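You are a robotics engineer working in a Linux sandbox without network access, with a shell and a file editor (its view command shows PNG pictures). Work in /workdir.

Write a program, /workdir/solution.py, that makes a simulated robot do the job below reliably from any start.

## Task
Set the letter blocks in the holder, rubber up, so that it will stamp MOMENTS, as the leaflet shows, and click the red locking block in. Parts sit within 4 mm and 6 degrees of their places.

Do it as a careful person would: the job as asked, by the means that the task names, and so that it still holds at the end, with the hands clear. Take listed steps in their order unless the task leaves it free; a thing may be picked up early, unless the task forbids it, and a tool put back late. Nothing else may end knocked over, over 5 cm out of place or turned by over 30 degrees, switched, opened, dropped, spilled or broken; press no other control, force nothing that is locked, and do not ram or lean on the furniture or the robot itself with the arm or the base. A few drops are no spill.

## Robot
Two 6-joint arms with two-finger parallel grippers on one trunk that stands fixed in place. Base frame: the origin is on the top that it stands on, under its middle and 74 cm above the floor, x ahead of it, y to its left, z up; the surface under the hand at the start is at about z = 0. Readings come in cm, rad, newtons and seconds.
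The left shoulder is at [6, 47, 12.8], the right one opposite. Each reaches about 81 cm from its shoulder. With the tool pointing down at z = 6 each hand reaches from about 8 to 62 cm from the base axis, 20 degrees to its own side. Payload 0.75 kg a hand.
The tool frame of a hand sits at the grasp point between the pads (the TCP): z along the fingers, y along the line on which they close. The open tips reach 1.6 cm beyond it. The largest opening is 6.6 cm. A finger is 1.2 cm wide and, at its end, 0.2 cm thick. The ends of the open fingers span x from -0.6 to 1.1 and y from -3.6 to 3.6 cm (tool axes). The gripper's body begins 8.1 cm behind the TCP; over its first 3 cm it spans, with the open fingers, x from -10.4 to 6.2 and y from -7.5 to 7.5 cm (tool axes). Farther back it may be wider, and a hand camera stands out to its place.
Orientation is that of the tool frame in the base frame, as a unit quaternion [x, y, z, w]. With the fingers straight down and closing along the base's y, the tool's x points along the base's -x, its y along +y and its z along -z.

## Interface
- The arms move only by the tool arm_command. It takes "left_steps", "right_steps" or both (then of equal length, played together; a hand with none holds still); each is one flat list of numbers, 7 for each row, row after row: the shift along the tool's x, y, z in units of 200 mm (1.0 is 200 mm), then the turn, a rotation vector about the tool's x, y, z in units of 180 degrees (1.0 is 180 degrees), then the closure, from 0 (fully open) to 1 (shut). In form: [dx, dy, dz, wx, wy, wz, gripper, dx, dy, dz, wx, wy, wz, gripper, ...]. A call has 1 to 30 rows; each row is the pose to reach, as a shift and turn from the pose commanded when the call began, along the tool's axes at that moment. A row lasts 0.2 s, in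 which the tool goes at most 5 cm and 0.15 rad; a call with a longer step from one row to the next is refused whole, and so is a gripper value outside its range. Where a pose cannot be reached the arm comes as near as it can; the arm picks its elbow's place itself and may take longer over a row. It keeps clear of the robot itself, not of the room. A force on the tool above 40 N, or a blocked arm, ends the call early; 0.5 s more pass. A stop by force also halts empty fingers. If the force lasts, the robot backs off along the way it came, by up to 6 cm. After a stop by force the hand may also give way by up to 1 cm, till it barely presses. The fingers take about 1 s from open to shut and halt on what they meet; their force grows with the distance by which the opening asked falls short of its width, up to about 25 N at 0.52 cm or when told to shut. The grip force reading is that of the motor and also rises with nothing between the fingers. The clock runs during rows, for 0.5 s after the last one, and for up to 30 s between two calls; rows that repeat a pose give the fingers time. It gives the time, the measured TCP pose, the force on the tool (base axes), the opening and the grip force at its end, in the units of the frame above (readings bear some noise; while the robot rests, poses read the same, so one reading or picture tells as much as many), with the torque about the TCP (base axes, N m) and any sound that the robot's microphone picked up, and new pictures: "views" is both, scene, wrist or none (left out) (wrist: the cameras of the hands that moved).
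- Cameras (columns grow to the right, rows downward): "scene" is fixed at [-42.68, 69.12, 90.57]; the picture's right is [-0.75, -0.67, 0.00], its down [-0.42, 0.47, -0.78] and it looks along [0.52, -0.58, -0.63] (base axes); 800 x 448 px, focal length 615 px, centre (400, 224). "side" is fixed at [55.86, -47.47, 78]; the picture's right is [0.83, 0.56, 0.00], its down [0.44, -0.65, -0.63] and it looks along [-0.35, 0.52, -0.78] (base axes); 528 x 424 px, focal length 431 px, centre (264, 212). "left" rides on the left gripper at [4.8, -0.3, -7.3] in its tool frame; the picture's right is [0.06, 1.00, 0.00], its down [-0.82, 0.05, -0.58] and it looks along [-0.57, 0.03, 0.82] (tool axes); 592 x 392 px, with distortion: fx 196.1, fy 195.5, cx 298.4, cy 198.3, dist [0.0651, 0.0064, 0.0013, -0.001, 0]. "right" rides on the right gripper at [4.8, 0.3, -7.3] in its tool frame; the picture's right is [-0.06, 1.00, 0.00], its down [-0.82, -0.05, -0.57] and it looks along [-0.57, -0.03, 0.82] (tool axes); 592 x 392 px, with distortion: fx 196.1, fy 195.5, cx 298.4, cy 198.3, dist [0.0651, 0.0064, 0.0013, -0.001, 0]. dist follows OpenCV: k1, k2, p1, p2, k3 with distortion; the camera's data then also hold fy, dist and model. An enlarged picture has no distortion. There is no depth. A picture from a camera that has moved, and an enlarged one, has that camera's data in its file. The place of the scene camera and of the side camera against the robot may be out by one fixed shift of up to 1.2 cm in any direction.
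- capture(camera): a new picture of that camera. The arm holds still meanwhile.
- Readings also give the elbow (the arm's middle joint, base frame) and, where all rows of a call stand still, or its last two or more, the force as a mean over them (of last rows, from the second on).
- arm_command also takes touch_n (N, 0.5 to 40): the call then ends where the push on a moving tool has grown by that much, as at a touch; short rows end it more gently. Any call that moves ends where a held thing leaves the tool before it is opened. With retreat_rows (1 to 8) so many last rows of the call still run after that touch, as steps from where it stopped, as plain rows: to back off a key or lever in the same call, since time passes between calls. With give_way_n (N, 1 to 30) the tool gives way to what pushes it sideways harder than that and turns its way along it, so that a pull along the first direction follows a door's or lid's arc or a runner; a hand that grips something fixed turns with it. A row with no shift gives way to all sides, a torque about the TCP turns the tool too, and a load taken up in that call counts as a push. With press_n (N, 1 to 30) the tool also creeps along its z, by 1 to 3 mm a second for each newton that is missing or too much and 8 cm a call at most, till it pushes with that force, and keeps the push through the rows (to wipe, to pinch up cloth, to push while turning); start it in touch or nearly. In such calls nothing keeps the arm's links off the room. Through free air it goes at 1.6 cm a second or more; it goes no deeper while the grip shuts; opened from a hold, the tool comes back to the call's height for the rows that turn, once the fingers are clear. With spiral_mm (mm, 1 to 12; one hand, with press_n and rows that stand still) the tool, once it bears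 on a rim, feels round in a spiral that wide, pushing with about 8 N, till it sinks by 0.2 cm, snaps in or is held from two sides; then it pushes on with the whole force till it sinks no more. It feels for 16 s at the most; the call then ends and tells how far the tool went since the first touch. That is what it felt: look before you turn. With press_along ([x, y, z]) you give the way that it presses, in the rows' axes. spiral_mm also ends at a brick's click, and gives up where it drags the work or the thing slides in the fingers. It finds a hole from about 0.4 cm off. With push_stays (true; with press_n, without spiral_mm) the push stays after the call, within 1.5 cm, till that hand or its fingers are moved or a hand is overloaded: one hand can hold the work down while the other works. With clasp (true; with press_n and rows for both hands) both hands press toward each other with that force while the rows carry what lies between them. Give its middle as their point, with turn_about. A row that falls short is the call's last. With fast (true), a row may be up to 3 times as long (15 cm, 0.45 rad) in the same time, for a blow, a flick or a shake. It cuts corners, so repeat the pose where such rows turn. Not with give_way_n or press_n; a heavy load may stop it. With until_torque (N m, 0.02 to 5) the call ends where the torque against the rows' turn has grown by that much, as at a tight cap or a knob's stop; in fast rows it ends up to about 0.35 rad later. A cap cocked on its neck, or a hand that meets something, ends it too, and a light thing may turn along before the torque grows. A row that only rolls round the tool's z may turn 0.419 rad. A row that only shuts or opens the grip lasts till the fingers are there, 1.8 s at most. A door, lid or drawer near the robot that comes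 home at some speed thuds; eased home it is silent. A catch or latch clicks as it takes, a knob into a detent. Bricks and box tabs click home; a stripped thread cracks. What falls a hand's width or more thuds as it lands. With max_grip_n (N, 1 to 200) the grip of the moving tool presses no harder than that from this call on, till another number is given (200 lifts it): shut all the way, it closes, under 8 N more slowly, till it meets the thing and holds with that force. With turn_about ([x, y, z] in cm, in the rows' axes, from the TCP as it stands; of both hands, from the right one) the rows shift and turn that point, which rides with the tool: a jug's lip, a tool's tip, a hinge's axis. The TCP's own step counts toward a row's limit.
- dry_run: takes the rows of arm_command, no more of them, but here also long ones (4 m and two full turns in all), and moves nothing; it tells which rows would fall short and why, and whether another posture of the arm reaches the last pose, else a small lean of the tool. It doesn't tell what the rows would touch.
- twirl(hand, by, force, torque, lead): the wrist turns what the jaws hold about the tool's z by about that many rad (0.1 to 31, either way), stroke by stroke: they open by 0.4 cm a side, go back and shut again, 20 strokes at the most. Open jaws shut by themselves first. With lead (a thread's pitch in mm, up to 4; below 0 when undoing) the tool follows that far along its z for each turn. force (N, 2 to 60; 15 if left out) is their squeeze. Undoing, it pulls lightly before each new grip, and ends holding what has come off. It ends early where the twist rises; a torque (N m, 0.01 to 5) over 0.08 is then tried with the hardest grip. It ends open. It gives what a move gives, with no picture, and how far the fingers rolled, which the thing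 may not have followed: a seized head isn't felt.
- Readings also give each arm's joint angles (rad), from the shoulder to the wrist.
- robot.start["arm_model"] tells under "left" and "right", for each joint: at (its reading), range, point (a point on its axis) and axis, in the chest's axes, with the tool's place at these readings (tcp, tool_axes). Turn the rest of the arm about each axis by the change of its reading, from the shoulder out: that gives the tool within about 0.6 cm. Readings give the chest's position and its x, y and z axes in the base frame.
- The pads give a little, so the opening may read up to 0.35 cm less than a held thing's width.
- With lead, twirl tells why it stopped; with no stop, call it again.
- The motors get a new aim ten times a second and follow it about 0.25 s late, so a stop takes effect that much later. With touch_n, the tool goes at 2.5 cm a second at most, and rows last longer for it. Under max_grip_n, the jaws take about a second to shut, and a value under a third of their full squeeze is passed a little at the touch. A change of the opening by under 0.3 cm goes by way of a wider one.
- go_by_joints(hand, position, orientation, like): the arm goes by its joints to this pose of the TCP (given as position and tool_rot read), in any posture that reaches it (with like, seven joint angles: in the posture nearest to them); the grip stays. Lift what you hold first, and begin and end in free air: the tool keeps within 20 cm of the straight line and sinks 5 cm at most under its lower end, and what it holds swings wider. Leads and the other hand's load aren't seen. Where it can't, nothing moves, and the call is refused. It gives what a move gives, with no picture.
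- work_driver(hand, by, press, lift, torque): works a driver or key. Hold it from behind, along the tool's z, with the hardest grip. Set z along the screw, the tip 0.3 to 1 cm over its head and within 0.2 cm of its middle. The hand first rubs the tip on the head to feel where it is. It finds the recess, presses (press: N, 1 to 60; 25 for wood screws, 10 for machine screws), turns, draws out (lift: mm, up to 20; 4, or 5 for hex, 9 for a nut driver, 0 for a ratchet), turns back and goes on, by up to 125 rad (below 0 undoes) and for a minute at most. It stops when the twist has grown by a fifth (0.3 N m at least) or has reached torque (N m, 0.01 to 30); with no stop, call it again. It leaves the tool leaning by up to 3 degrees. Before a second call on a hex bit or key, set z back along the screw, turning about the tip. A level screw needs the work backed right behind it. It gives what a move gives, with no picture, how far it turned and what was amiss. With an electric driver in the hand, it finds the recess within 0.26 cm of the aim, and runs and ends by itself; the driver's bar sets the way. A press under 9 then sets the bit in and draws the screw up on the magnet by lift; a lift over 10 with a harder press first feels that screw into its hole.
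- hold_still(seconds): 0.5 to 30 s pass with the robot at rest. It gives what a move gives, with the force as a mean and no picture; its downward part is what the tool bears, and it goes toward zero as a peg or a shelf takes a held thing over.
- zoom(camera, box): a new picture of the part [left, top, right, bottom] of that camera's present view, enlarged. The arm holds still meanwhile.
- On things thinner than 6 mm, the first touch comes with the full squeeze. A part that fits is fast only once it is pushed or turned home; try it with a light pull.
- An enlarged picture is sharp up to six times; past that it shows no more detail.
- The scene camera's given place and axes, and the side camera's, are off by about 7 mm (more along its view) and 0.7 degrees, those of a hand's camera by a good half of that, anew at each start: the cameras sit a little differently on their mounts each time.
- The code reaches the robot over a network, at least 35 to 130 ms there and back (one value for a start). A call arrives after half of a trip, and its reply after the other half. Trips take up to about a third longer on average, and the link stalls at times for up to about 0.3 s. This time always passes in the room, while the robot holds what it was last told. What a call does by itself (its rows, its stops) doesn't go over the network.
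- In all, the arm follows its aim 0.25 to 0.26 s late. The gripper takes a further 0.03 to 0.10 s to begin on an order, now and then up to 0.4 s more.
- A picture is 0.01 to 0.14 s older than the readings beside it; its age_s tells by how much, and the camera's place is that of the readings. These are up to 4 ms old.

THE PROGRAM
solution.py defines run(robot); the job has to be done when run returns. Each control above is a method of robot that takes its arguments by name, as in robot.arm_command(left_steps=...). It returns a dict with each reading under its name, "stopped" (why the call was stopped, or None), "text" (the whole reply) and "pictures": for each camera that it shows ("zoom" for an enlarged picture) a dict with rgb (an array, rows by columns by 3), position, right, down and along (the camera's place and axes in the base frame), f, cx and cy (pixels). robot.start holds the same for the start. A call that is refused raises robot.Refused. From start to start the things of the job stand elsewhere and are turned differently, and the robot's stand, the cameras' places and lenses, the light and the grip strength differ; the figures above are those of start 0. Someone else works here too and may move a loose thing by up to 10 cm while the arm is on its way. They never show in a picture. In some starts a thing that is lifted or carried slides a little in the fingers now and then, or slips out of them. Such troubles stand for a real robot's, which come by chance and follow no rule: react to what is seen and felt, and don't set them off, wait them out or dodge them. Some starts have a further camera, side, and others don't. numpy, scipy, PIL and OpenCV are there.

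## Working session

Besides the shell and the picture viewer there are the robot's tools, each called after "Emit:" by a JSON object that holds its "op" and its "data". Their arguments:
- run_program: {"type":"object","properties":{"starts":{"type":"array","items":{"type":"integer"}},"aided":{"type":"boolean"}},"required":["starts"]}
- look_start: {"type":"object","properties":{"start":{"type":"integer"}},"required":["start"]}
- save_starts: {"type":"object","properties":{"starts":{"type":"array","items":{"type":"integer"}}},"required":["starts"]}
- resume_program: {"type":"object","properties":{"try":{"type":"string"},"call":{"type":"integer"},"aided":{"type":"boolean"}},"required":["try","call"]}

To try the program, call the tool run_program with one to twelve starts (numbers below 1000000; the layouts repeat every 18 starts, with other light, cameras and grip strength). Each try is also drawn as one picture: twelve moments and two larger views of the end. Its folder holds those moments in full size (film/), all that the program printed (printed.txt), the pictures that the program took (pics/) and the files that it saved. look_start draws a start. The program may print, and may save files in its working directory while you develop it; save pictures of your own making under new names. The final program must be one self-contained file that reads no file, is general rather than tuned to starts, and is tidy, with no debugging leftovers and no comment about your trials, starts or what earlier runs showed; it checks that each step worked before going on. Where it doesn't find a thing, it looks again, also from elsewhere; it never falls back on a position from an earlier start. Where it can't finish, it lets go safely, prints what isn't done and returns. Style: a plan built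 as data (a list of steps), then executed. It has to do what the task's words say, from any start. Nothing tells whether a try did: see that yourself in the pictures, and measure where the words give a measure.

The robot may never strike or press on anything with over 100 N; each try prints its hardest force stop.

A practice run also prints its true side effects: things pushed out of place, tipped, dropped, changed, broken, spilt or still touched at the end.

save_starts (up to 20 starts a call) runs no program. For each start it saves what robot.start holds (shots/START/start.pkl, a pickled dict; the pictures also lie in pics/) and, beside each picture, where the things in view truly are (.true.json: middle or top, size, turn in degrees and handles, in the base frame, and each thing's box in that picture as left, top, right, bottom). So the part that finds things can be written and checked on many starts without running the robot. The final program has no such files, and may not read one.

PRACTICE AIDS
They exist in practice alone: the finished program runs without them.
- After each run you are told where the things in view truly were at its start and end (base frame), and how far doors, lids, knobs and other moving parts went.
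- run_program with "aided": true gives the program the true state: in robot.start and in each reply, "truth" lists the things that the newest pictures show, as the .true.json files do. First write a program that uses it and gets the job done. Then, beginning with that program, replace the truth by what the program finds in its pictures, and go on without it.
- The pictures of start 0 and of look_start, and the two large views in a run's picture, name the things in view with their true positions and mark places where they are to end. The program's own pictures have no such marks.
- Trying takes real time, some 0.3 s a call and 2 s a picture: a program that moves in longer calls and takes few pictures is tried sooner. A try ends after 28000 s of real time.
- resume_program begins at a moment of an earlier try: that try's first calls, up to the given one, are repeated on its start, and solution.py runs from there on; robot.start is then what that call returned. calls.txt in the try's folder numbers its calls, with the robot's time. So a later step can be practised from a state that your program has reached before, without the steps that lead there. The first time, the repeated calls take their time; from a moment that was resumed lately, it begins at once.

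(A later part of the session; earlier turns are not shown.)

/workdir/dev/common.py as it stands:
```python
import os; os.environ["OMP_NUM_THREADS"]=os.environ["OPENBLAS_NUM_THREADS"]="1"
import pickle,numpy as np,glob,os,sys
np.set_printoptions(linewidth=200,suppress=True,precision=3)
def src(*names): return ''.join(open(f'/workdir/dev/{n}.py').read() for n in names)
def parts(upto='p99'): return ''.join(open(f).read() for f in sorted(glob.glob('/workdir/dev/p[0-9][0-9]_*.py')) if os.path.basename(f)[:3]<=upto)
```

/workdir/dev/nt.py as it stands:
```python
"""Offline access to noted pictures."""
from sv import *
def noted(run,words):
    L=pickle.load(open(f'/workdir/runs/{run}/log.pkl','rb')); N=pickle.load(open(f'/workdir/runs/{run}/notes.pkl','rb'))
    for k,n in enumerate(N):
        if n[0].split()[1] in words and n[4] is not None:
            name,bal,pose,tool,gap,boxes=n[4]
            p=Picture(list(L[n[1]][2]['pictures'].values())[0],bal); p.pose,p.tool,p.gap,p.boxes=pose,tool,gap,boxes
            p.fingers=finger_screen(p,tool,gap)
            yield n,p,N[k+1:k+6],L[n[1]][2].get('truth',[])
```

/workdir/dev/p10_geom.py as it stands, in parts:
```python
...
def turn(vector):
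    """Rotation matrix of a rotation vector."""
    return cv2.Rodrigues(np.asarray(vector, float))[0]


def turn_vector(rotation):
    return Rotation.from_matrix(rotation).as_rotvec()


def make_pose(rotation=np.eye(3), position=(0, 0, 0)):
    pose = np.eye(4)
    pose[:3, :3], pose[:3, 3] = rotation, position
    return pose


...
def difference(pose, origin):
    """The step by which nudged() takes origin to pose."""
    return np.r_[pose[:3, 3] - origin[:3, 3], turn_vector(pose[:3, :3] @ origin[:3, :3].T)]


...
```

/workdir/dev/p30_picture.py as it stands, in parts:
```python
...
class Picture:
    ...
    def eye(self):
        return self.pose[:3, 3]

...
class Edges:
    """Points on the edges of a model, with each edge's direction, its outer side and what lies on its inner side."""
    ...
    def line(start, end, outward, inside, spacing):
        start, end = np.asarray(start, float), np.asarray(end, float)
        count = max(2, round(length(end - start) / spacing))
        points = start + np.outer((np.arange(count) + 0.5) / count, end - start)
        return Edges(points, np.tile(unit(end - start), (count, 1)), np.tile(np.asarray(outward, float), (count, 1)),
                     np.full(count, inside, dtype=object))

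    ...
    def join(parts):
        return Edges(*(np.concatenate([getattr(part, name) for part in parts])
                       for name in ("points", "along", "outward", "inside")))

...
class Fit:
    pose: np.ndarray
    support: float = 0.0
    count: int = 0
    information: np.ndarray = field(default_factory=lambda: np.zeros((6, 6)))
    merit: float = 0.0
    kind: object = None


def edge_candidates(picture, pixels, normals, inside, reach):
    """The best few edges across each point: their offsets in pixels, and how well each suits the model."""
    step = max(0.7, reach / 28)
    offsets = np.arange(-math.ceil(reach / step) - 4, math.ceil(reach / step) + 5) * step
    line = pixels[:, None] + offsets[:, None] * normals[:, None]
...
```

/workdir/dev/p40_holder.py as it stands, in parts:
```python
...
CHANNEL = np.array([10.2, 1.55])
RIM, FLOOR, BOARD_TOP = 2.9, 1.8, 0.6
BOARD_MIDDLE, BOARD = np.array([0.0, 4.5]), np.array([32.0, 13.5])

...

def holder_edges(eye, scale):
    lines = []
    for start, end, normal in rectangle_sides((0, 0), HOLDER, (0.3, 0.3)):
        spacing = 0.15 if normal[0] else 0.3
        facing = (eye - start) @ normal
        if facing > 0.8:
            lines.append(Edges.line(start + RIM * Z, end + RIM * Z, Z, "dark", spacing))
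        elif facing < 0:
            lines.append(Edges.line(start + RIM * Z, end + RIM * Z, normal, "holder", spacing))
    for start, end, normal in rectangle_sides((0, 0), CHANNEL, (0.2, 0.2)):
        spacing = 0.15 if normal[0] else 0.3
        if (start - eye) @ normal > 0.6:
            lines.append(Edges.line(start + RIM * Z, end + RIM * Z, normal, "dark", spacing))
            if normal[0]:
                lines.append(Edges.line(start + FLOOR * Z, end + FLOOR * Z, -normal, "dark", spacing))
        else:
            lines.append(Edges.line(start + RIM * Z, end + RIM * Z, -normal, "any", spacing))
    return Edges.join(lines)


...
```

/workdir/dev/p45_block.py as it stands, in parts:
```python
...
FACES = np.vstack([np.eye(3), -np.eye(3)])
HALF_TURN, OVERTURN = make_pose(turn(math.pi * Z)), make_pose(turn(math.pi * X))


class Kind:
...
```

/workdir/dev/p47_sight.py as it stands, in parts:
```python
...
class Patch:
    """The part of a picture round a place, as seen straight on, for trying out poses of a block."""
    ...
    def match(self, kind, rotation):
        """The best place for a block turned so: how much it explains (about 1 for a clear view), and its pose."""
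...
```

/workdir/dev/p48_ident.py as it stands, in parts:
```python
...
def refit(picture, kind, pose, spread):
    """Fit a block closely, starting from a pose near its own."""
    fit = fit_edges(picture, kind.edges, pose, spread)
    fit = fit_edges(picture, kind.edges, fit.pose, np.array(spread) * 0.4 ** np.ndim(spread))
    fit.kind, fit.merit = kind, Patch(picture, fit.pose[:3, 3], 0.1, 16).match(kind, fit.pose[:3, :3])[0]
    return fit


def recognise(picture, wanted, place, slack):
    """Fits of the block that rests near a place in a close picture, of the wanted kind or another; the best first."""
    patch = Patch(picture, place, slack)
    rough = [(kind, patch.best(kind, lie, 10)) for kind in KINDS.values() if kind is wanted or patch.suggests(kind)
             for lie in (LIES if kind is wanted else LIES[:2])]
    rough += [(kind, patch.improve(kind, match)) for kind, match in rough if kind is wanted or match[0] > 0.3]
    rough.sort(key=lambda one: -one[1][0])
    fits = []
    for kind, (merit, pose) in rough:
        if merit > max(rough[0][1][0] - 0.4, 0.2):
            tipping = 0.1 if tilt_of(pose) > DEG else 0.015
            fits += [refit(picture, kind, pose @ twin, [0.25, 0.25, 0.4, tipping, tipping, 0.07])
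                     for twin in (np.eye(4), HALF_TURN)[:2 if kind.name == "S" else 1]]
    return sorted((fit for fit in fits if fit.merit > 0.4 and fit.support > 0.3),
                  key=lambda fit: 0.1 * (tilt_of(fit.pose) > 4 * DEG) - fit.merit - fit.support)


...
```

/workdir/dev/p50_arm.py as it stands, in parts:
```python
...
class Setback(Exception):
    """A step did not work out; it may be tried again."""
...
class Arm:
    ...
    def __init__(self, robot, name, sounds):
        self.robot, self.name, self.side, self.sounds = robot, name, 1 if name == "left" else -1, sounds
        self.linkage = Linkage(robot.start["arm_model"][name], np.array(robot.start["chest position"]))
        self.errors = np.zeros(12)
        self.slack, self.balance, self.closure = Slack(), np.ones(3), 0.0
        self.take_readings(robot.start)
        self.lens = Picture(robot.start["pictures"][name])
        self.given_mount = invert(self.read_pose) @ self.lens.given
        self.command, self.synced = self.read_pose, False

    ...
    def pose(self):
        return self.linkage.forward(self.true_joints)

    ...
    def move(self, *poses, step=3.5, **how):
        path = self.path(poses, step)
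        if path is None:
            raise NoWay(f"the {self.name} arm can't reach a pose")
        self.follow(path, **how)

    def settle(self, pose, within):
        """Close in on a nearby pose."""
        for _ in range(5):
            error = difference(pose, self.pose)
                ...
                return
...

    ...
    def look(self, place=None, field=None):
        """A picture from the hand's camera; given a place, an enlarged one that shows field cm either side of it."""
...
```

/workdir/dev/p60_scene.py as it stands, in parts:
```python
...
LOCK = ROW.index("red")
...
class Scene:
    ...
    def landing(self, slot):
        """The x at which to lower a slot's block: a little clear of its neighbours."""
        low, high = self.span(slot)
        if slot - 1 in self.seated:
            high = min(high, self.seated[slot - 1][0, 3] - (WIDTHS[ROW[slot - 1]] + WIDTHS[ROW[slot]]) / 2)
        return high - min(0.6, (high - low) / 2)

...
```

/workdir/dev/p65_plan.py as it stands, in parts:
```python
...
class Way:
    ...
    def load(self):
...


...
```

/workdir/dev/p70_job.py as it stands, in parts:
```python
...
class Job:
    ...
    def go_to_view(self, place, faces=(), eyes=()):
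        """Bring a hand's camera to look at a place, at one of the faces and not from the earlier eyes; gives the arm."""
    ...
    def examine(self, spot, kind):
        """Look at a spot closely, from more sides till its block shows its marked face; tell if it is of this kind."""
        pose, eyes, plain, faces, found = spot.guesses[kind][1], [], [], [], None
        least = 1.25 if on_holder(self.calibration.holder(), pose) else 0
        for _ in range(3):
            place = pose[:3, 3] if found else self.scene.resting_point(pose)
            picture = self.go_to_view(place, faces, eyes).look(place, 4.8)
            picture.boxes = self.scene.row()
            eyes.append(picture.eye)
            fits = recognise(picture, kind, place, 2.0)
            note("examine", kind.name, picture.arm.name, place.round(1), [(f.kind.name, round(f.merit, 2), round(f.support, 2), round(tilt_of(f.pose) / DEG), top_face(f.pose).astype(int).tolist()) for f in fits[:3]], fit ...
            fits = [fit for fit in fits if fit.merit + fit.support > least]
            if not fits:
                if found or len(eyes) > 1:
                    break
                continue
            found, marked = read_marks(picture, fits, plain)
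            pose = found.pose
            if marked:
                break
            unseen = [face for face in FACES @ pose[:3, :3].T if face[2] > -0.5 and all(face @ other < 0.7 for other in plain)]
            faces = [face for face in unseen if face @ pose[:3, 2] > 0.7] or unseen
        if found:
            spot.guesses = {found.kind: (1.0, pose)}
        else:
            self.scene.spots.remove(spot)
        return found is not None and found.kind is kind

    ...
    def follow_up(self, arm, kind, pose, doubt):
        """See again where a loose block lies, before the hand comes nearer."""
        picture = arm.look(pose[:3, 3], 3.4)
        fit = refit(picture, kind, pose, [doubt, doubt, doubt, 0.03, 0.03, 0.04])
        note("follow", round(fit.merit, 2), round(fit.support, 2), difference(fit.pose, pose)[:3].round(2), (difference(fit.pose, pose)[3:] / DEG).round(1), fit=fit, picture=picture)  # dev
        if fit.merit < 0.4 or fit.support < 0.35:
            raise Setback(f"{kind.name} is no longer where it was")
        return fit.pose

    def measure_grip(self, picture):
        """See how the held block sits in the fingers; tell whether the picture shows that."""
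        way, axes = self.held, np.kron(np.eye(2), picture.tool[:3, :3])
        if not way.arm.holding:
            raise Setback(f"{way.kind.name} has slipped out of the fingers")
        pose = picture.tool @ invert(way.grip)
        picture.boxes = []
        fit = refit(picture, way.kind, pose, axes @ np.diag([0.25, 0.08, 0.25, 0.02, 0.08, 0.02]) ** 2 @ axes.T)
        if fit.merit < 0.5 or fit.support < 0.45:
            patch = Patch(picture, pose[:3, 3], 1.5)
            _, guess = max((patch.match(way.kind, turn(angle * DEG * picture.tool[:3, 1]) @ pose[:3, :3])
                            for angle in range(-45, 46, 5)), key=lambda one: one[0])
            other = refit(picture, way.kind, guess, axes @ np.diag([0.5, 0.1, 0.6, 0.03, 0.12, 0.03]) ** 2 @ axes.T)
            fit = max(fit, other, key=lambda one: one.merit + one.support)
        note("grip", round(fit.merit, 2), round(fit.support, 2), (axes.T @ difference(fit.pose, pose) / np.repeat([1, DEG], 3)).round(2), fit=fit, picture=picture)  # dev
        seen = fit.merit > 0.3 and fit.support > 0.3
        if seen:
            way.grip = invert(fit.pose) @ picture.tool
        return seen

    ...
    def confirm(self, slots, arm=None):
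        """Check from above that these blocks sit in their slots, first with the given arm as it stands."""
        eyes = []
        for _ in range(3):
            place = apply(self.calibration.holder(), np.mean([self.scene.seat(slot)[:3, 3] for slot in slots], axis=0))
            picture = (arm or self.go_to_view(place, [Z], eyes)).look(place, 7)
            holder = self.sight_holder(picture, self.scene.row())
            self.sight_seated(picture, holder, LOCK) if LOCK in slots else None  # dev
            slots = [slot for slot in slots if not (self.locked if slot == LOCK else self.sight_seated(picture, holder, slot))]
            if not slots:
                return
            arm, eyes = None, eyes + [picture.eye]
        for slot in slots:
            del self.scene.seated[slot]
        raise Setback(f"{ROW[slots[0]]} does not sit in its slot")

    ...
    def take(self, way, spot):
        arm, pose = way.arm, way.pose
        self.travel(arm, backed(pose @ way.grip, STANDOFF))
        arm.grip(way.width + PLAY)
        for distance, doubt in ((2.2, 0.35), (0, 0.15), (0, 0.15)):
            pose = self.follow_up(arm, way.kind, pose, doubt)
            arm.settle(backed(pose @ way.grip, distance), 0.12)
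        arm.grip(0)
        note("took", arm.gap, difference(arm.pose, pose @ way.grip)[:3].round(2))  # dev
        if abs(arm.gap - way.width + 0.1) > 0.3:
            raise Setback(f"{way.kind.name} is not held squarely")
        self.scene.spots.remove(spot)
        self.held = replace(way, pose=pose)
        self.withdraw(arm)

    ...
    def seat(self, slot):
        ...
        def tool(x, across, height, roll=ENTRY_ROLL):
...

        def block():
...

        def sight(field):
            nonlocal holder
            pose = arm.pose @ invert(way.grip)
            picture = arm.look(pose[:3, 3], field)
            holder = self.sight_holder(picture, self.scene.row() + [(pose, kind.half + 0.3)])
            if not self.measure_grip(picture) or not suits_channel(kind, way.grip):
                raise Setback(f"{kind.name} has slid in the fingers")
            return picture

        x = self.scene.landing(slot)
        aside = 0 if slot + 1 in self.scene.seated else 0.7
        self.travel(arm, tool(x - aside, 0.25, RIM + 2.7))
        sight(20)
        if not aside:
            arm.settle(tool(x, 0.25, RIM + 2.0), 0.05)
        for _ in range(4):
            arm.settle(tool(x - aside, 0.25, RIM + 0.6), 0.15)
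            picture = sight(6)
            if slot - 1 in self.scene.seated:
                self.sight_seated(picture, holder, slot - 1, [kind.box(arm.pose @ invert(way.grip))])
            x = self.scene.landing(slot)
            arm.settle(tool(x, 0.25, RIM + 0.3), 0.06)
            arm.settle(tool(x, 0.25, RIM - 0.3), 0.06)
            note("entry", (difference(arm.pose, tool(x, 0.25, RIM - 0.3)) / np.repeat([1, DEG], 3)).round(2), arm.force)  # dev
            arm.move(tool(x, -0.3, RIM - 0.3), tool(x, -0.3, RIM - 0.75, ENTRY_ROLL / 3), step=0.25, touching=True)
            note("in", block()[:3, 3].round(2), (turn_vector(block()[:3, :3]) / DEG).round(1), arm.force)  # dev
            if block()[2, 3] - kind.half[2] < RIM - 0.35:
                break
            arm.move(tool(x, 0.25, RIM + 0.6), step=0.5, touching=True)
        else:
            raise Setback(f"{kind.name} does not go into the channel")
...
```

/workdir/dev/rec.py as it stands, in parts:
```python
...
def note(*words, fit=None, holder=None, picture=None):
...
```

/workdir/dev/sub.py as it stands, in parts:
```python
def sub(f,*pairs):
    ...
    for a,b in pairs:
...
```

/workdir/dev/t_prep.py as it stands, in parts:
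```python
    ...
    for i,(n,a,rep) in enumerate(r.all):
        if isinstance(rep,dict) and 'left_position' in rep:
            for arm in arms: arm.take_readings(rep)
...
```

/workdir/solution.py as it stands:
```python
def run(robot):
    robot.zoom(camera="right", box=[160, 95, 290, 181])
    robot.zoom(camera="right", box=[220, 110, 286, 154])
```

```bash
cd /workdir; ls; ls runs 2>/dev/null | tail -8; cat dev/env.sh; grep -hE "entry|\] in |home|press" $(ls -d */020_start{1,4} 2>/dev/null | sed 's|$|/notes.txt|') | head -70
```

```text
dev
pics
runs
shots
solution.py
start0
v
017_start8
018_start0
019_start0
020_start1
020_start13
020_start4
020_start5
021_start0
export OMP_NUM_THREADS=1 OPENBLAS_NUM_THREADS=1
[54] entry [-0.08 -0.19 -0.17 -0.12  0.09  0.09] [-0.4 -0.8 -1.8]
[55] in [ 8.07 -0.14  3.75] [3.5 0.  0.1] [1.1 0.5 0.8]
[57] home [ 0.07 -0.05  0.06] [0.2 0.4 0.1] [-0.2  3.1 -1.2]
[189] entry [-0.06  0.11 -0.19  0.39 -0.01  0.19] [-0.8  2.3 -0.7]
[190] in [ 5.25 -0.11  3.75] [ 3.6 -0.3  0.1] [ 0.8 -0.9 -0.1]
[192] home [-0.14 -0.02  0.17] [-0.2  0.9  0.1] [-2.4 12.2  0.9]
[217] entry [ 0.   -0.02 -0.04  0.04  0.08 -0.18] [-0.9  4.2 -0.6]
[218] in [ 2.25 -0.06  3.54] [ 3.5 -0.   0.2] [ 1.2  3.1 -0.8]
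[220] home [-0.14  0.04  0.14] [0.1 0.8 0.2] [-0.9  9.2  6.8]
[248] entry [-0.03  0.01  0.07  0.21  0.15  0.14] [ 0.4 -1.8 -0.5]
[249] in [-0.43 -0.04  3.63] [ 3.6  0.1 -0.3] [ 1.3  3.1 -0.2]
[251] home [ 0.13 -0.01  0.13] [0.1 0.4 0. ] [0.7 4.  0.7]
[279] entry [-0.01  0.05 -0.08  0.14 -0.04 -0.23] [ 0.2  2.6 -2.4]
[280] in [-2.79 -0.12  3.7 ] [ 3.6 -0.   0.2] [ 1.  -2.   0.8]
[282] home [ 0.12 -0.03  0.17] [0.  0.3 0.2] [-0.2  2.9 -0.2]
[311] entry [ 0.01  0.06  0.09  0.16 -0.1   0.12] [-0.8 -2.6 -0.6]
[312] in [-5.17  0.01  3.67] [ 3.5  0.  -0.5] [ 1.6  1.  -0.3]
[314] home [0.1  0.06 0.13] [0.  0.4 0.1] [1.4 4.2 2.9]
[368] entry [-0.06 -0.04 -0.05  0.12 -0.06 -0.09] [ 0.9 -1.3  0.2]
[369] in [-7.3  -0.1   3.71] [ 3.9 -0.2  0.2] [0.6 0.7 0.6]
[371] home [0.14 0.02 0.26] [ 0.   0.2 -0.1] [-0.8  7.9  2.9]
[455] entry [-0.03 -0.06  0.04 -0.24  0.04  0.07] [ 0.3 -2.1  1.3]
[456] in [-8.84 -0.11  3.85] [ 3.7 -0.4  0.1] [ 1.7 -1.2  1.2]
[465] entry [ 0.01  0.01  0.1   0.   -0.04  0.19] [ 0.6 -1.4 -0.1]
[466] in [-8.97 -0.1   3.6 ] [ 3.7 -0.3  0.2] [ 0.1  1.3 -0.7]
[468] home [ 0.12 -0.06  0.16] [ 0.2 -1.1  0. ] [ 0.2 -7.3 -1.4]
[469] press 7 snap [-0.2 -3.2 -1.6] [ 0.02 -0.15 -0.03]
[51] entry [-0.05 -0.03  0.04 -0.04  0.08  0.33] [ 0.4  0.5 -0.9]
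[52] in [ 8.15 -0.18  3.6 ] [ 3.6 -0.2 -0.1] [-1.1 -2.  -1.1]
[54] home [ 0.09 -0.14  0.08] [ 0.3  0.1 -0. ] [2.  2.8 3.8]
[86] entry [ 0.05 -0.01 -0.01 -0.05 -0.11 -0.11] [-0.4  2.8 -0.8]
[87] in [ 4.96 -0.11  3.46] [ 3.4 -0.   0.5] [-0.9  3.  -0.5]
[89] home [0.1  0.05 0.23] [-0.1  0.1  0.2] [-4.8  9.3 -0.4]
[116] entry [-0.02  0.02  0.09 -0.2  -0.07 -0.29] [ 1.  -0.3  0.6]
[117] in [ 2.01 -0.17  3.64] [3.4 0.1 0.3] [-2.1  6.3 -1.3]
[119] home [ 0.22 -0.    0.16] [-0.1  0.1  0. ] [-1.7  3.3  0.7]
[151] entry [-0.02 -0.    0.05 -0.    0.02 -0.15] [ 0.7  0.3 -1.1]
[152] in [-0.28 -0.11  3.49] [ 3.4 -0.1  0. ] [ 0.8 -1.  -1.7]
[154] home [ 0.1  -0.08  0.11] [0.1 0.5 0. ] [0.8 3.7 3.5]
[187] entry [-0.01 -0.05  0.08  0.02  0.03 -0.08] [-0.6  3.6 -0.4]
[188] in [-2.9  -0.16  3.72] [ 3.6 -0.   0.2] [-1.1  3.2 -1.4]
[190] home [ 0.24 -0.    0.17] [ 0.1 -0.1 -0.1] [-0.9  2.5  0.6]
[218] entry [ 0.05 -0.    0.01 -0.07  0.26  0.02] [-0.9  0.8 -0.9]
[219] in [-5.26 -0.12  3.54] [3.8 0.1 0.1] [ 2.  -3.4  0.3]
[221] home [0.22 0.   0.17] [ 0.1 -0.  -0.1] [-1.1  0.6  1.7]
[253] entry [-0.02 -0.07 -0.03 -0.18 -0.   -0.15] [-1.5  2.3 -0.7]
[254] in [-7.48  0.02  3.45] [ 3.2 -0.1  0.3] [ 0.  -1.  -0.2]
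[256] home [0.16 0.15 0.28] [-0.1  0.2  0.1] [-3.1  6.9  1.3]
[315] entry [-0.01 -0.03 -0.1  -0.04  0.04  0.01] [ 1.1 -1.3  0. ]
[316] in [-9.01 -0.24  3.84] [ 3.7 -0.3 -0.2] [ 0.7  0.1 -0.1]
[324] entry [ 0.01  0.04  0.07 -0.18  0.01 -0.18] [-0.7  0.9 -1.5]
[325] in [-9.16 -0.07  3.55] [3.6 0.1 0.4] [ 0.2  2.5 -2.1]
[327] home [-0.12  0.02 -0.12] [ 0.1 -0.3  0. ] [ 2.3 -3.8 -0.1]
[328] press 7  [-0.4  0.3  0.4] [ 0.03 -0.01 -0.07]
[330] press 11  [ 1.1 -2.3  1.8] [ 0.03  0.01 -0.06]
[332] press 15 snap [ 0.8 -1.6  2.5] [ 0.01  0.09 -0.2 ]
```

```bash
cd /workdir/dev; cat > /tmp/ed1.py <<'EOF'
from sub import sub
sub('p40_holder.py',("""            lines.append(Edges.line(start + RIM * Z, end + RIM * Z, Z, "dark", spacing))
        elif facing < 0:
            lines.append(Edges.line(start + RIM * Z, end + RIM * Z, normal, "holder", spacing))
""","""            lines.append(Edges.line(start + RIM * Z, end + RIM * Z, Z, "dark", spacing))
        elif facing < 0:
            lines.append(Edges.line(start + RIM * Z, end + RIM * Z, normal, "holder", spacing))
        if facing > 0.3 and normal[0]:
            lines.append(Edges.line(start + SOLE * Z, end + SOLE * Z, normal, "holder", spacing))
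"""),
("""def holder_edges(eye, scale):
    lines = []
""","""def holder_edges(eye, scale):
    lines = [Edges.line((x, -2.6, RIM), (x, -1.7, RIM), side * X, "red", 0.08) for x, side in zip(RED_MARK, (-1, 1))]
"""),
("""RIM, FLOOR, BOARD_TOP = 2.9, 1.8, 0.6
""","""RIM, FLOOR, SOLE, BOARD_TOP = 2.9, 1.8, 1.2, 0.6
RED_MARK = (-10.1, -8.25)
"""))
sub('p30_picture.py',("""    kind: object = None

""","""    kind: object = None

    @property
    def score(self):
        return self.merit + self.support

"""))
sub('p45_block.py',("""HALF_TURN, OVERTURN = make_pose(turn(math.pi * Z)), make_pose(turn(math.pi * X))
""","""HALF_TURN, OVERTURN = make_pose(turn(math.pi * Z)), make_pose(turn(math.pi * X))
NEAR_TWINS = {"S": [HALF_TURN], "O": [make_pose(turn(90 * DEG * Z))]}  # turns after which a letter looks almost the same
"""))
sub('p48_ident.py',("for twin in (np.eye(4), HALF_TURN)[:2 if kind.name == \"S\" else 1]]","for twin in [np.eye(4), *NEAR_TWINS.get(kind.name, [])]]"),
("- fit.merit - fit.support)","- fit.score)"))
sub('p60_scene.py',("""        if slot - 1 in self.seated:
            high""","""        if slot - 1 in self.seated and slot != LOCK:
            high"""))
sub('p70_job.py',
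("fit.merit + fit.support > least","fit.score > least"),
("""            if marked:
                break
""","""            if marked and found.support > 0.5:
                break
"""),
("""        picture = arm.look(pose[:3, 3], 3.4)
        fit = refit(picture, kind, pose, [doubt, doubt, doubt, 0.03, 0.03, 0.04])
""","""        picture, spread = arm.look(pose[:3, 3], 3.4), [doubt, doubt, doubt, 0.03, 0.03, 0.04]
        fit = refit(picture, kind, pose, spread)
        if fit.support < 0.5:
            _, guess = Patch(picture, pose[:3, 3], 1.2).match(kind, pose[:3, :3])
            fit = max(fit, refit(picture, kind, guess, spread), key=lambda one: one.score)
"""),
("key=lambda one: one.merit + one.support)","key=lambda one: one.score)"),
("""            picture = (arm or self.go_to_view(place, [Z], eyes)).look(place, 7)
""","""            picture = arm.look(place, 7) if arm else self.go_to_view(place, [Z], eyes).look(place, 20)
"""),
("if abs(arm.gap - way.width + 0.1) > 0.3:","if not -0.3 < arm.gap - way.width < 0.25:"),
("""        def sight(field):""","""        def height():
            return block()[2, 3] - kind.half[2]

        def sight(field):"""),
("""        for _ in range(4):
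            arm.settle(tool(x - aside""","""        for attempt in range(5):
            arm.settle(tool(x - aside"""),
("""            x = self.scene.landing(slot)
            arm.settle(tool(x, 0.25, RIM + 0.3), 0.06)
            arm.settle(tool(x, 0.25, RIM - 0.3), 0.06)
            note("entry", (difference(arm.pose, tool(x, 0.25, RIM - 0.3)) / np.repeat([1, DEG], 3)).round(2), arm.force)  # dev
            arm.move(tool(x, -0.3, RIM - 0.3), tool(x, -0.3, RIM - 0.75, ENTRY_ROLL / 3), step=0.25, touching=True)
            note("in", block()[:3, 3].round(2), (turn_vector(block()[:3, :3]) / DEG).round(1), arm.force)  # dev
            if block()[2, 3] - kind.half[2] < RIM - 0.35:
                break
            arm.move(tool(x, 0.25, RIM + 0.6), step=0.5, touching=True)
        else:
            raise Setback(f"{kind.name} does not go into the channel")
        across = block()[1, 3] + 0.08
        arm.move(tool(x, across, FLOOR, 0), step=0.4, touching=True)
""","""            x = self.scene.landing(slot) + 0.07 * attempt * (slot == LOCK)
            arm.settle(tool(x, 0.25, RIM + 0.25), 0.06)
            note("entry", (difference(arm.pose, tool(x, 0.25, RIM + 0.25)) / np.repeat([1, DEG], 3)).round(2), arm.force)  # dev
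            arm.move(tool(x, 0.25, RIM - 0.5), tool(x, -0.3, RIM - 0.5), tool(x, -0.3, RIM - 0.85, ENTRY_ROLL / 3),
                     step=0.25, touching=True)
            note("in", block()[:3, 3].round(2), (turn_vector(block()[:3, :3]) / DEG).round(1), arm.force)  # dev
            if height() < RIM - 0.35:
                across = block()[1, 3] + 0.08
                arm.move(tool(x, across, FLOOR, 0), step=0.4, touching=True)
                note("down", block()[:3, 3].round(2), arm.force)  # dev
                if height() < FLOOR + 0.55:
                    break
            arm.move(tool(x, 0.25, RIM + 0.6), step=0.5, touching=True)
        else:
            raise Setback(f"{kind.name} does not go into the channel")
"""))
EOF
python /tmp/ed1.py && cat > mk.py <<'EOF'
from common import *
import sys,re
if sys.argv[1]=='final':
    s=''.join(l for l in parts('p99').splitlines(True) if not l.rstrip().endswith('# dev'))
    s=re.sub(r'\n+(# -{60,} )',r'\n\n\n\1',s)
else:
    s=parts(sys.argv[1])+src(*sys.argv[2:])
open('/workdir/solution.py','w').write(s)
compile(s,'solution.py','exec')
EOF
python mk.py p99 rec; grep -h took ../runs/0{16,17,20}*/notes.txt | awk '{print $3}' | sort -n | uniq -c | tr '\n' ';'
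```

```text
      1 2.27;      1 2.4;      1 2.61;      1 2.76;      2 2.84;      4 2.85;      3 2.86;     11 2.87;     16 2.88;     19 2.89;     12 2.9;      5 2.91;      3 2.92;      2 2.93;      1 2.94;Traceback (most recent call last):
  File "/tmp/ed1.py", line 1, in <module>
    from sub import sub
ModuleNotFoundError: No module named 'sub'
```

```bash
cd /workdir/dev; PYTHONPATH=. python /tmp/ed1.py && cat > mk.py <<'EOF'
from common import *
import sys,re
if sys.argv[1]=='final':
    s=''.join(l for l in parts('p99').splitlines(True) if not l.rstrip().endswith('# dev'))
    s=re.sub(r'\n+(# -{60,} )',r'\n\n\n\1',s)
else:
    s=parts(sys.argv[1])+src(*sys.argv[2:])
open('/workdir/solution.py','w').write(s)
compile(s,'solution.py','exec')
EOF
python mk.py p99 rec; grep -n "SOLE" ../solution.py; cat t_h2.py | head -40
```

```text
435:RIM, FLOOR, SOLE, BOARD_TOP = 2.9, 1.8, 1.2, 0.6
462:            lines.append(Edges.line(start + SOLE * Z, end + SOLE * Z, normal, "holder", spacing))
from nt import *
def model(z,half):
    def m(eye,scale):
        lines=[bench_edges(eye,scale)]
        for s in (-1,1):
            if s*eye[0]-HOLDER[0]>0.3: lines.append(Edges.line((s*HOLDER[0],-half,z),(s*HOLDER[0],half,z),s*X,"holder",0.15))
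        return Edges.join(lines)
    return m
def mark(base):
    def m(eye,scale):
        return Edges.join([base(eye,scale)]+[Edges.line((x,-2.6,RIM),(x,-1.7,RIM),s*X,"red",0.08) for x,s in ((-8.25,1),(-10.1,-1))])
    return m
M=[bench_edges,model(0.6,1.0),model(1.2,2.4),mark(bench_edges),mark(model(1.2,2.4))]
class C: pass
sc=Scene(C); seats={}
for s,n in enumerate(ROW): seats.setdefault(n,[]).append(sc.seat(s)[0,3])

COL={'M':'pink','O':'yellow','E':'green','N':'blue','T':'orange','S':'white','red':'red'}
for run in sys.argv[1:]:
    for n,p,later,T in noted(run,['holder']):
        S=[l for l in later if l[1]==n[1] and l[0].split()[1]=='seated' and float(l[0].split()[4])>0.6]
        ex=apply(invert(n[3]),p.eye)[0]
        if not S or abs(ex)<11.6: continue
        S=S[0] if ex>0 else S[-1]; name=S[0].split()[2]
        h=[t for t in T if 'holder' in t['name']]; b=[t for t in T if t['name'].startswith(COL[name]) and t['centre'][2]>2.9]
        if not h or not b: continue
        es=[]
        for m in M:
            f=fit_edges(p,m,n[3],[0.25,0.25,0.1,0.004,0.004,0.008])
            x=(invert(f.pose)@S[3])[0,3]; es.append(min((x+t['centre'][1]-h[0]['centre'][1] for t in b),key=abs))
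        print(run,n[1],name,round(ex,1),np.round(es,2))
```

Emit:
{"op": "run_program", "data": {"starts": [0,2,6,7,12,15], "aided": true}}

```text
start 0: the program ran to its end; ended at 581 s after 275 calls; force stops 0; side effects: none; picture: runs/022_start0/film.png
truly, at the start (base frame, cm): pink letter block middle [41.2, -10.0, 2.0], turned 141.0 degrees; yellow letter block middle [35.2, -8.0, 2.0], turned 76.0 degrees; pink letter block middle [23.0, 25.3, 2.0], turned -119.0 degrees; green letter block middle [35.7, -31.1, 2.0], turned 131.0 degrees; blue letter block middle [12.1, -8.0, 1.4], turned -3.0 degrees; orange letter block middle [38.2, -18.8, 2.0], turned -98.0 degrees; white letter block middle [31.3, 6.9, 2.0], turned 62.0 degrees; red locking block middle [45.3, -2.4, 1.3], turned 89.0 degrees; grey letter block middle [30.0, -21.0, 2.0], turned -78.0 degrees; letter stamp holder middle [25.5, -1.0, 1.8], turned -90.0 degrees; blue project board middle [30.0, -1.0, 0.7], turned -90.0 degrees; purple letter block middle [36.0, 2.5, 2.0], turned -95.0 degrees; title stamp leaflet middle [58.6, 3.5, 13.3], turned -91.0 degrees
truly, at the end (base frame, cm): pink letter block middle [25.4, -9.8, 3.2], turned -90.0 degrees; yellow letter block middle [25.4, -6.9, 3.2], turned -90.0 degrees; pink letter block middle [25.4, -4.0, 3.2], turned -90.0 degrees; green letter block middle [25.3, -1.3, 3.2], turned -90.0 degrees; blue letter block middle [25.3, 1.0, 3.2], turned -90.0 degrees; orange letter block middle [25.3, 3.5, 3.2], turned -90.0 degrees; white letter block middle [25.4, 5.7, 3.2], turned -90.0 degrees; red locking block middle [25.4, 8.1, 3.1], turned 90.0 degrees; grey letter block middle [30.0, -21.0, 2.0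], turned -78.0 degrees; folded cream baby top middle [40.2, 73.6, 3.4], turned -89.0 degrees; folded blue baby top middle [40.4, 73.8, 1.4], turned -91.0 degrees; cream keepsake tray middle [40.2, 74.0, 1.3], turned -90.0 degrees; green twine spool middle [61.5, 54.0, 2.5], turned 90.0 degrees; pink twine spool middle [62.5, -55.0, 2.5], turned 90.0 degrees
sounds: 263:snap

start 2: the program ran to its end; ended at 590 s after 286 calls; force stops 0; side effects: none; picture: runs/022_start2/film.png
truly, at the start (base frame, cm): pink letter block middle [33.1, -34.8, 1.7], turned 167.0 degrees; yellow letter block middle [35.5, 25.2, 2.0], turned -73.0 degrees; pink letter block middle [29.9, 23.8, 2.0], turned -60.0 degrees; green letter block middle [33.4, -15.7, 2.0], turned -93.0 degrees; blue letter block middle [25.1, 18.3, 2.0], turned 39.0 degrees; orange letter block middle [44.3, 9.0, 1.8], turned 75.0 degrees; white letter block middle [19.7, -13.1, 2.0], turned 14.0 degrees; red locking block middle [14.0, -1.0, 1.3], turned -12.0 degrees; grey letter block middle [30.0, -21.0, 2.0], turned -78.0 degrees; purple letter block middle [36.0, 2.5, 2.0], turned -95.0 degrees; letter stamp holder middle [25.5, -1.0, 1.8], turned -90.0 degrees; blue project board middle [30.0, -1.0, 0.7], turned -90.0 degrees; title stamp leaflet middle [58.0, -1.0, 13.3], turned -90.0 degrees
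truly, at the end (base frame, cm): pink letter block middle [25.4, -9.7, 3.2], turned -90.0 degrees; yellow letter block middle [25.4, -6.8, 3.2], turned 90.0 degrees; pink letter block middle [25.4, -3.9, 3.2], turned -90.0 degrees; green letter block middle [25.4, -1.2, 3.2], turned -90.0 degrees; blue letter block middle [25.5, 1.1, 3.2], turned -90.0 degrees; orange letter block middle [25.5, 3.6, 3.2], turned -90.0 degrees; white letter block middle [25.5, 5.8, 3.2], turned -89.0 degrees; red locking block middle [25.4, 8.2, 3.1], turned 90.0 degrees; grey letter block middle [30.0, -21.0, 2.0], turned -78.0 degrees; folded cream baby top middle [40.3, 73.6, 3.4], turned -89.0 degrees; folded blue baby top middle [40.4, 73.8, 1.4], turned -91.0 degrees; cream keepsake tray middle [40.2, 74.0, 1.3], turned -90.0 degrees; green twine spool middle [61.5, 54.0, 2.5], turned 90.0 degrees; pink twine spool middle [62.5, -55.0, 2.5], turned 90.0 degrees
sounds: 272:snap

start 6: the program ran to its end; ended at 571 s after 292 calls; force stops 0; side effects: none; picture: runs/022_start6/film.png
truly, at the start (base frame, cm): pink letter block middle [6.8, -6.7, 2.0], turned -8.0 degrees; yellow letter block middle [5.7, 7.0, 1.9], turned 138.0 degrees; pink letter block middle [34.6, 11.7, 1.8], turned 45.0 degrees; green letter block middle [31.1, -20.1, 2.0], turned -48.0 degrees; blue letter block middle [2.8, -19.9, 1.4], turned -151.0 degrees; orange letter block middle [29.0, -28.2, 2.0], turned 176.0 degrees; white letter block middle [19.2, -20.4, 2.0], turned 164.0 degrees; red locking block middle [29.9, -8.8, 1.9], turned -18.0 degrees; green twine spool middle [51.5, 49.0, 2.5], turned 90.0 degrees; folded cream baby top middle [30.3, 68.6,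 3.4], turned -89.0 degrees; folded blue baby top middle [30.4, 68.8, 1.4], turned -91.0 degrees; cream keepsake tray middle [30.2, 69.0, 1.3], turned -90.0 degrees; grey letter block middle [20.0, -26.0, 2.0], turned -78.0 degrees; title stamp leaflet middle [48.2, -4.5, 13.3], turned -90.0 degrees; blue project board middle [20.0, -6.0, 0.7], turned -90.0 degrees; purple letter block middle [26.0, -2.5, 2.0], turned -95.0 degrees
truly, at the end (base frame, cm): pink letter block middle [15.4, -14.8, 3.2], turned -90.0 degrees; yellow letter block middle [15.4, -11.9, 3.2], turned 90.0 degrees; pink letter block middle [15.4, -9.0, 3.2], turned -90.0 degrees; green letter block middle [15.4, -6.3, 3.2], turned -90.0 degrees; blue letter block middle [15.4, -4.0, 3.2], turned 90.0 degrees; orange letter block middle [15.4, -1.6, 3.2], turned -90.0 degrees; white letter block middle [15.4, 0.6, 3.2], turned -90.0 degrees; red locking block middle [15.4, 3.1, 3.1], turned 90.0 degrees; grey letter block middle [20.0, -26.0, 2.0], turned -78.0 degrees; folded cream baby top middle [30.3, 68.6, 3.4], turned -89.0 degrees; green twine spool middle [51.5, 49.0, 2.5], turned 90.0 degrees; folded blue baby top middle [30.4, 68.8, 1.4], turned -91.0 degrees; cream keepsake tray middle [30.2, 69.0, 1.3], turned -90.0 degrees; pink twine spool middle [52.5, -60.0, 2.5], turned 90.0 degrees; blue project board middle [20.0, -6.0, 0.7], turned -90.0 degrees; letter stamp holder middle [15.4, -6.1, 1.8], turned -90.0 degrees
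sounds: 280:snap

start 7: the program ran to its end; ended at 1125 s after 582 calls; force stops 0; side effects: none; picture: runs/022_start7/film.png
truly, at the start (base frame, cm): pink letter block middle [14.5, -17.4, 1.6], turned -111.0 degrees; yellow letter block middle [44.5, -16.0, 1.8], turned 96.0 degrees; pink letter block middle [9.8, 20.1, 1.4], turned 70.0 degrees; green letter block middle [42.9, 1.6, 2.0], turned -71.0 degrees; blue letter block middle [24.6, 25.5, 2.0], turned -26.0 degrees; orange letter block middle [44.2, -4.9, 1.9], turned -105.0 degrees; white letter block middle [30.3, -34.1, 1.8], turned -45.0 degrees; red locking block middle [20.4, 34.1, 1.0], turned -109.0 degrees; grey letter block middle [30.0, -21.0, 2.0], turned -78.0 degrees; letter stamp holder middle [25.5, -1.0, 1.8], turned -90.0 degrees; purple letter block middle [36.0, 2.5, 2.0], turned -95.0 degrees; blue project board middle [30.0, -1.0, 0.7], turned -90.0 degrees; title stamp leaflet middle [57.6, -0.7, 13.3], turned -89.0 degrees
truly, at the end (base frame, cm): pink letter block middle [25.4, -9.8, 3.2], turned -90.0 degrees; yellow letter block middle [25.4, -6.9, 3.2], turned -90.0 degrees; pink letter block middle [25.4, -4.0, 3.2], turned -90.0 degrees; green letter block middle [25.4, -1.3, 3.2], turned -90.0 degrees; blue letter block middle [25.4, 1.0, 3.2], turned 90.0 degrees; orange letter block middle [25.4, 3.5, 3.2], turned -90.0 degrees; white letter block middle [25.4, 6.0, 3.2], turned -90.0 degrees; red locking block middle [20.4, 34.1, 1.0], turned -109.0 degrees; grey letter block middle [30.0, -21.0, 2.0], turned -78.0 degrees; folded cream baby top middle [40.2, 73.6, 3.4], turned -89.0 degrees; folded blue baby top middle [40.4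, 73.8, 1.4], turned -91.0 degrees; cream keepsake tray middle [40.2, 74.0, 1.3], turned -90.0 degrees; green twine spool middle [61.5, 54.0, 2.5], turned 90.0 degrees; pink twine spool middle [62.5, -55.0, 2.5], turned 90.0 degrees
[254] set S in slot 7: S is no longer where it was
[336] click the red locking block in: the left arm was stopped: out of reach
[372] click the red locking block in: the left arm was stopped: out of reach
[427] click the red locking block in: the left arm was stopped: out of reach
[476] click the red locking block in: the left arm was stopped: out of reach
[529] click the red locking block in: the left arm was stopped: out of reach
[579] click the red locking block in: the left arm was stopped: out of reach
[582] Not done: click the red locking block in; check the whole row
sounds:

start 12: the program ran to its end; ended at 801 s after 378 calls; force stops 0; side effects: none; picture: runs/022_start12/film.png
truly, at the start (base frame, cm): pink letter block middle [25.4, -35.6, 2.0], turned 64.0 degrees; yellow letter block middle [11.8, 14.6, 2.0], turned -135.0 degrees; pink letter block middle [35.2, 4.0, 2.0], turned -175.0 degrees; green letter block middle [7.8, -7.6, 1.4], turned -71.0 degrees; blue letter block middle [26.9, 23.7, 2.0], turned -149.0 degrees; orange letter block middle [28.6, -7.6, 2.0], turned 132.0 degrees; white letter block middle [33.1, -13.7, 2.0], turned 129.0 degrees; red locking block middle [41.4, -22.3, 1.0], turned -43.0 degrees; purple letter block middle [31.0, -2.5, 2.0], turned -95.0 degrees; grey letter block middle [25.0, -26.0, 2.0], turned -78.0 degrees; title stamp leaflet middle [53.4, -7.7, 13.3], turned -90.0 degrees; blue project board middle [25.0, -6.0, 0.7], turned -90.0 degrees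; letter stamp holder middle [20.5, -6.0, 1.8], turned -90.0 degrees
truly, at the end (base frame, cm): pink letter block middle [20.4, -14.6, 3.2], turned -90.0 degrees; yellow letter block middle [20.5, -11.7, 3.2], turned 90.0 degrees; pink letter block middle [20.4, -8.8, 3.2], turned -90.0 degrees; green letter block middle [20.5, -6.1, 3.2], turned -90.0 degrees; blue letter block middle [20.4, -3.8, 3.2], turned 90.0 degrees; orange letter block middle [20.4, -1.4, 3.2], turned -90.0 degrees; white letter block middle [20.4, 0.9, 3.2], turned -91.0 degrees; red locking block middle [20.4, 3.3, 3.1], turned -90.0 degrees; grey letter block middle [25.0, -26.0, 2.0], turned -78.0 degrees; folded cream baby top middle [35.2, 68.6, 3.4], turned -89.0 degrees; folded blue baby top middle [35.4, 68.8, 1.4], turned -91.0 degrees; cream keepsake tray middle [35.2, 69.0, 1.3], turned -90.0 degrees; green twine spool middle [56.5, 49.0, 2.5], turned 90.0 degrees; pink twine spool middle [57.5, -60.0, 2.5], turned 90.0 degrees; letter stamp holder middle [20.4, -5.9, 1.8], turned -90.0 degrees; blue project board middle [25.0, -6.0, 0.7], turned -90.0 degrees
[275] click the red locking block in: the left arm was stopped: out of reach
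sounds: 365:snap

start 15: the program ran to its end; ended at 794 s after 365 calls; force stops 0; side effects: none; picture: runs/022_start15/film.png
truly, at the start (base frame, cm): pink letter block middle [35.3, -4.5, 1.7], turned 62.0 degrees; yellow letter block middle [34.3, -19.1, 1.8], turned 84.0 degrees; pink letter block middle [31.5, 4.7, 2.0], turned -117.0 degrees; green letter block middle [3.4, -7.7, 1.4], turned -4.0 degrees; blue letter block middle [17.3, 14.9, 2.0], turned -34.0 degrees; orange letter block middle [15.3, -27.6, 2.0], turned -174.0 degrees; white letter block middle [7.5, -14.3, 2.0], turned -26.0 degrees; red locking block middle [3.5, 12.2, 1.0], turned -151.0 degrees; purple letter block middle [26.0, 2.5, 2.0], turned -95.0 degrees; grey letter block middle [20.0, -21.0, 2.0], turned -78.0 degrees; title stamp leaflet middle [48.3, -0.2, 13.3], turned -91.0 degrees; blue project board middle [20.0, -1.0, 0.7], turned -90.0 degrees; letter stamp holder middle [15.5, -1.0, 1.8], turned -90.0 degrees
truly, at the end (base frame, cm): pink letter block middle [15.4, -9.7, 3.2], turned -90.0 degrees; yellow letter block middle [15.4, -6.8, 3.2], turned -90.0 degrees; pink letter block middle [15.4, -3.9, 3.2], turned -90.0 degrees; green letter block middle [15.4, -1.3, 3.2], turned -90.0 degrees; blue letter block middle [15.5, 1.1, 3.2], turned 90.0 degrees; orange letter block middle [15.4, 3.5, 3.2], turned -90.0 degrees; white letter block middle [15.4, 5.8, 3.2], turned -90.0 degrees; red locking block middle [15.4, 8.1, 3.1], turned -90.0 degrees; grey letter block middle [20.0, -21.0, 2.0], turned -78.0 degrees; green twine spool middle [51.5, 54.0, 2.5], turned 90.0 degrees; pink twine spool middle [52.5, -55.0,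 2.5], turned 90.0 degrees; folded cream baby top middle [30.2, 73.6, 3.4], turned -89.0 degrees; folded blue baby top middle [30.4, 73.8, 1.4], turned -91.0 degrees; cream keepsake tray middle [30.2, 74.0, 1.3], turned -90.0 degrees
sounds: 353:snap
```

```bash
cd /workdir/dev; cat > /tmp/a.py <<'EOF'
from common import *
for run,calls in (('022_start7',(336,372)),('022_start12',(275,))):
    log=pickle.load(open(f'../runs/{run}/log.pkl','rb'))
    for c in calls:
        for i in (c-1,c):
            n,a,r=log[i]
            print(run,i,n,{k:(len(v)//7 if 'steps' in k else v) for k,v in a.items()}, r['left_position'], r['left_joint angles'], r.get('stopped'))
        print(r['text'][:900].replace('\n',' | '))
print(log[0][2]['arm_model']['left']['range'])
EOF
PYTHONPATH=. python /tmp/a.py; sed -n '/^\[3[0-9][0-9]\]/p' ../runs/022_start7/notes.txt | tail -12 | cut -c1-260
```

```text
[331] marks 0.34 1.76
[331] way red left 1.9 42 [32.5 19.4]
[335] follow 0.96 0.79 [0.36 0.11 0.14] [-3.4  0.6  0. ]
[336] PRINT click the red locking block in: the left arm was stopped: out of reach
[362] survey [0.86 0.85 0.8  0.87 0.84 0.77 0.78 0.76 0.77 0.84] [25.86 -1.64 -1.59] A:1.68[36  2] R:0.65[ 30 -22] red:0.56[21 33] R:0.36[ 6 -1] R:0.25[18 48]
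[365] examine red left [21.1 33.5  1.4] [(red, 0.97, 0.9, 0, [-1, 0, 0]), (red, 0.97, 0.9, 0, [-1, 0, 0]), (red, 0.97, 0.9, 0, [1, 0, 0])]
[365] marks 0.34 1.37
[367] examine red left [21.1 33.4  0.8] [(red, 1.02, 0.85, 2, [1, 0, 0]), (red, 1.02, 0.85, 2, [-1, 0, 0]), (red, 1.01, 0.84, 3, [1, 0, 0])]
[367] marks 0.64 2.33
[367] way red left 0.6 42 [32.8 22.3]
[371] follow 0.96 0.76 [ 0.41  0.42 -0.25] [-0.9 -0.1  0.2]
[372] PRINT click the red locking block in: the left arm was stopped: out of reachTraceback (most recent call last):
  File "/tmp/a.py", line 7, in <module>
    print(run,i,n,{k:(len(v)//7 if 'steps' in k else v) for k,v in a.items()}, r['left_position'], r['left_joint angles'], r.get('stopped'))
                                                                               ~^^^^^^^^^^^^^^^^^
KeyError: 'left_position'
```

```bash
cd /workdir/dev; sed -i "s/r\['left_position'\], r\['left_joint angles'\]/r.get('left_position'), r.get('left_joint angles')/; s/for i in (c-1,c)/for i in (c-2,c)/" /tmp/a.py; PYTHONPATH=. python /tmp/a.py
```

```text
022_start7 334 arm_command {'left_steps': 5} [21.61, 39.2, 7.25] [-0.195, -0.159, 0.0, 2.525, 0.583, 1.335, 0.693] None
022_start7 336 arm_command {'left_steps': 9} [20.92, 36.64, 4.32] [-0.127, -0.047, 0.0, 2.599, 0.712, 1.204, 0.593] None
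time_s: 662.2 | left_position: [20.92, 36.64, 4.32] | left_tool_rot: [-0.518, 0.76, -0.199, -0.338] | left_wrist_force: [2.0, 3.5, 7.5] | left_ft_torque: [0.35, 0.42, -0.39] | left_finger_gap: 4.35 | left_finger_force: 0.1 | left_joint angles: [-0.127, -0.047, 0.0, 2.599, 0.712, 1.204, 0.593] | left_elbow: [10.47, 47.92, 43.13] | left hand out of reach, approached as far as the arm can: row 5 (row 5: the arm would meet the robot's body; short by 0.5 cm and 0.0 rad) | right_position: [26.94, -42.61, 22.44] | right_tool_rot: [-0.69, 0.723, 0.015, 0.029] | right_wrist_force: [0.1, -0.9, 0.2] | right_ft_torque: [0.02, 0.0, 0.0] | right_finger_gap: 4.41 | right_finger_force: 0.1 | right_joint angles: [0.152, -0.503, 0.0, 2.061, 0.058, 1.553, -1.372] | right_elbow: [-3.16, -48.56, 41.88] | left joints allow a turn about the tool's z of: [3.491, -0.698] | chest position: [-0.01, -0.0, 12.79] | chest axes: [[1.0, 0.0, 0.0], [0.0, 1.0,
022_start7 370 arm_command {'left_steps': 5} [21.71, 38.85, 7.39] [-0.182, -0.155, 0.0, 2.52, 0.592, 1.339, 0.696] None
022_start7 372 arm_command {'left_steps': 9} [20.79, 36.46, 4.14] [-0.093, -0.073, 0.0, 2.606, 0.698, 1.175, 0.621] None
time_s: 737.0 | left_position: [20.79, 36.46, 4.14] | left_tool_rot: [-0.517, 0.771, -0.188, -0.322] | left_wrist_force: [-0.4, 0.7, 2.1] | left_ft_torque: [0.02, 0.07, -0.05] | left_finger_gap: 4.37 | left_finger_force: 0.1 | left_joint angles: [-0.093, -0.073, 0.0, 2.606, 0.698, 1.175, 0.621] | left_elbow: [9.77, 47.25, 43.24] | left hand out of reach, approached as far as the arm can: row 5 (row 5: the arm would meet the robot's body; short by 0.6 cm and 0.0 rad) | right_position: [26.81, -42.7, 21.86] | right_tool_rot: [-0.686, 0.727, 0.023, 0.022] | right_wrist_force: [0.3, -0.1, 0.1] | right_ft_torque: [0.02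, 0.04, 0.02] | right_finger_gap: 6.55 | right_finger_force: 0.0 | right_joint angles: [0.147, -0.494, 0.0, 2.072, 0.061, 1.553, -1.367] | right_elbow: [-3.28, -48.28, 42.24] | left joints allow a turn about the tool's z of: [3.491, -0.698] | chest position: [-0.01, -0.0, 12.79] | chest axes: [[1.0, 0.0, 0.0], [0.0, 1
022_start12 273 arm_command {'left_steps': 7} [17.37, 20.11, 2.03] [0.887, -0.091, 0.0, 2.747, 1.899, 0.447, 0.66] None
022_start12 275 arm_command {'left_steps': 13} [17.37, 23.35, 6.58] [0.721, -0.386, 0.0, 2.784, 1.333, 0.559, 1.154] None
time_s: 571.3 | left_position: [17.37, 23.35, 6.58] | left_tool_rot: [-0.648, 0.659, -0.28, -0.259] | left_wrist_force: [1.1, -2.6, -1.1] | left_ft_torque: [0.02, 0.02, 0.01] | left_finger_gap: 2.89 | left_finger_force: 21.4 | left_joint angles: [0.721, -0.386, 0.0, 2.784, 1.333, 0.559, 1.154] | left_elbow: [1.63, 50.82, 42.83] | left hand out of reach, approached as far as the arm can: row 8 (row 8: the arm would meet the robot's body; short by 0.5 cm and 0.0 rad) | right_position: [26.42, -43.92, 22.65] | right_tool_rot: [-0.687, 0.726, 0.005, 0.012] | right_wrist_force: [0.2, 0.1, 0.4] | right_ft_torque: [-0.01, 0.02, -0.01] | right_finger_gap: 4.4 | right_finger_force: 0.0 | right_joint angles: [0.129, -0.517, 0.0, 2.061, 0.021, 1.583, -1.388] | right_elbow: [-3.47, -48.26, 41.83] | left joints allow a turn about the tool's z of: [4.189, 0.0] | chest position: [0.01, 0.01, 12.79] | chest axes: [[1.0, 0.0, 0.0], [0.0, 1.0, 
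[[-3.05433, 3.05433], [-1.81514, 1.22173], [0.0, 0.0], [0.03491, 3.10669], [-3.05433, 3.05433], [-1.8326, 2.19911], [-3.05433, 3.05433]]
```

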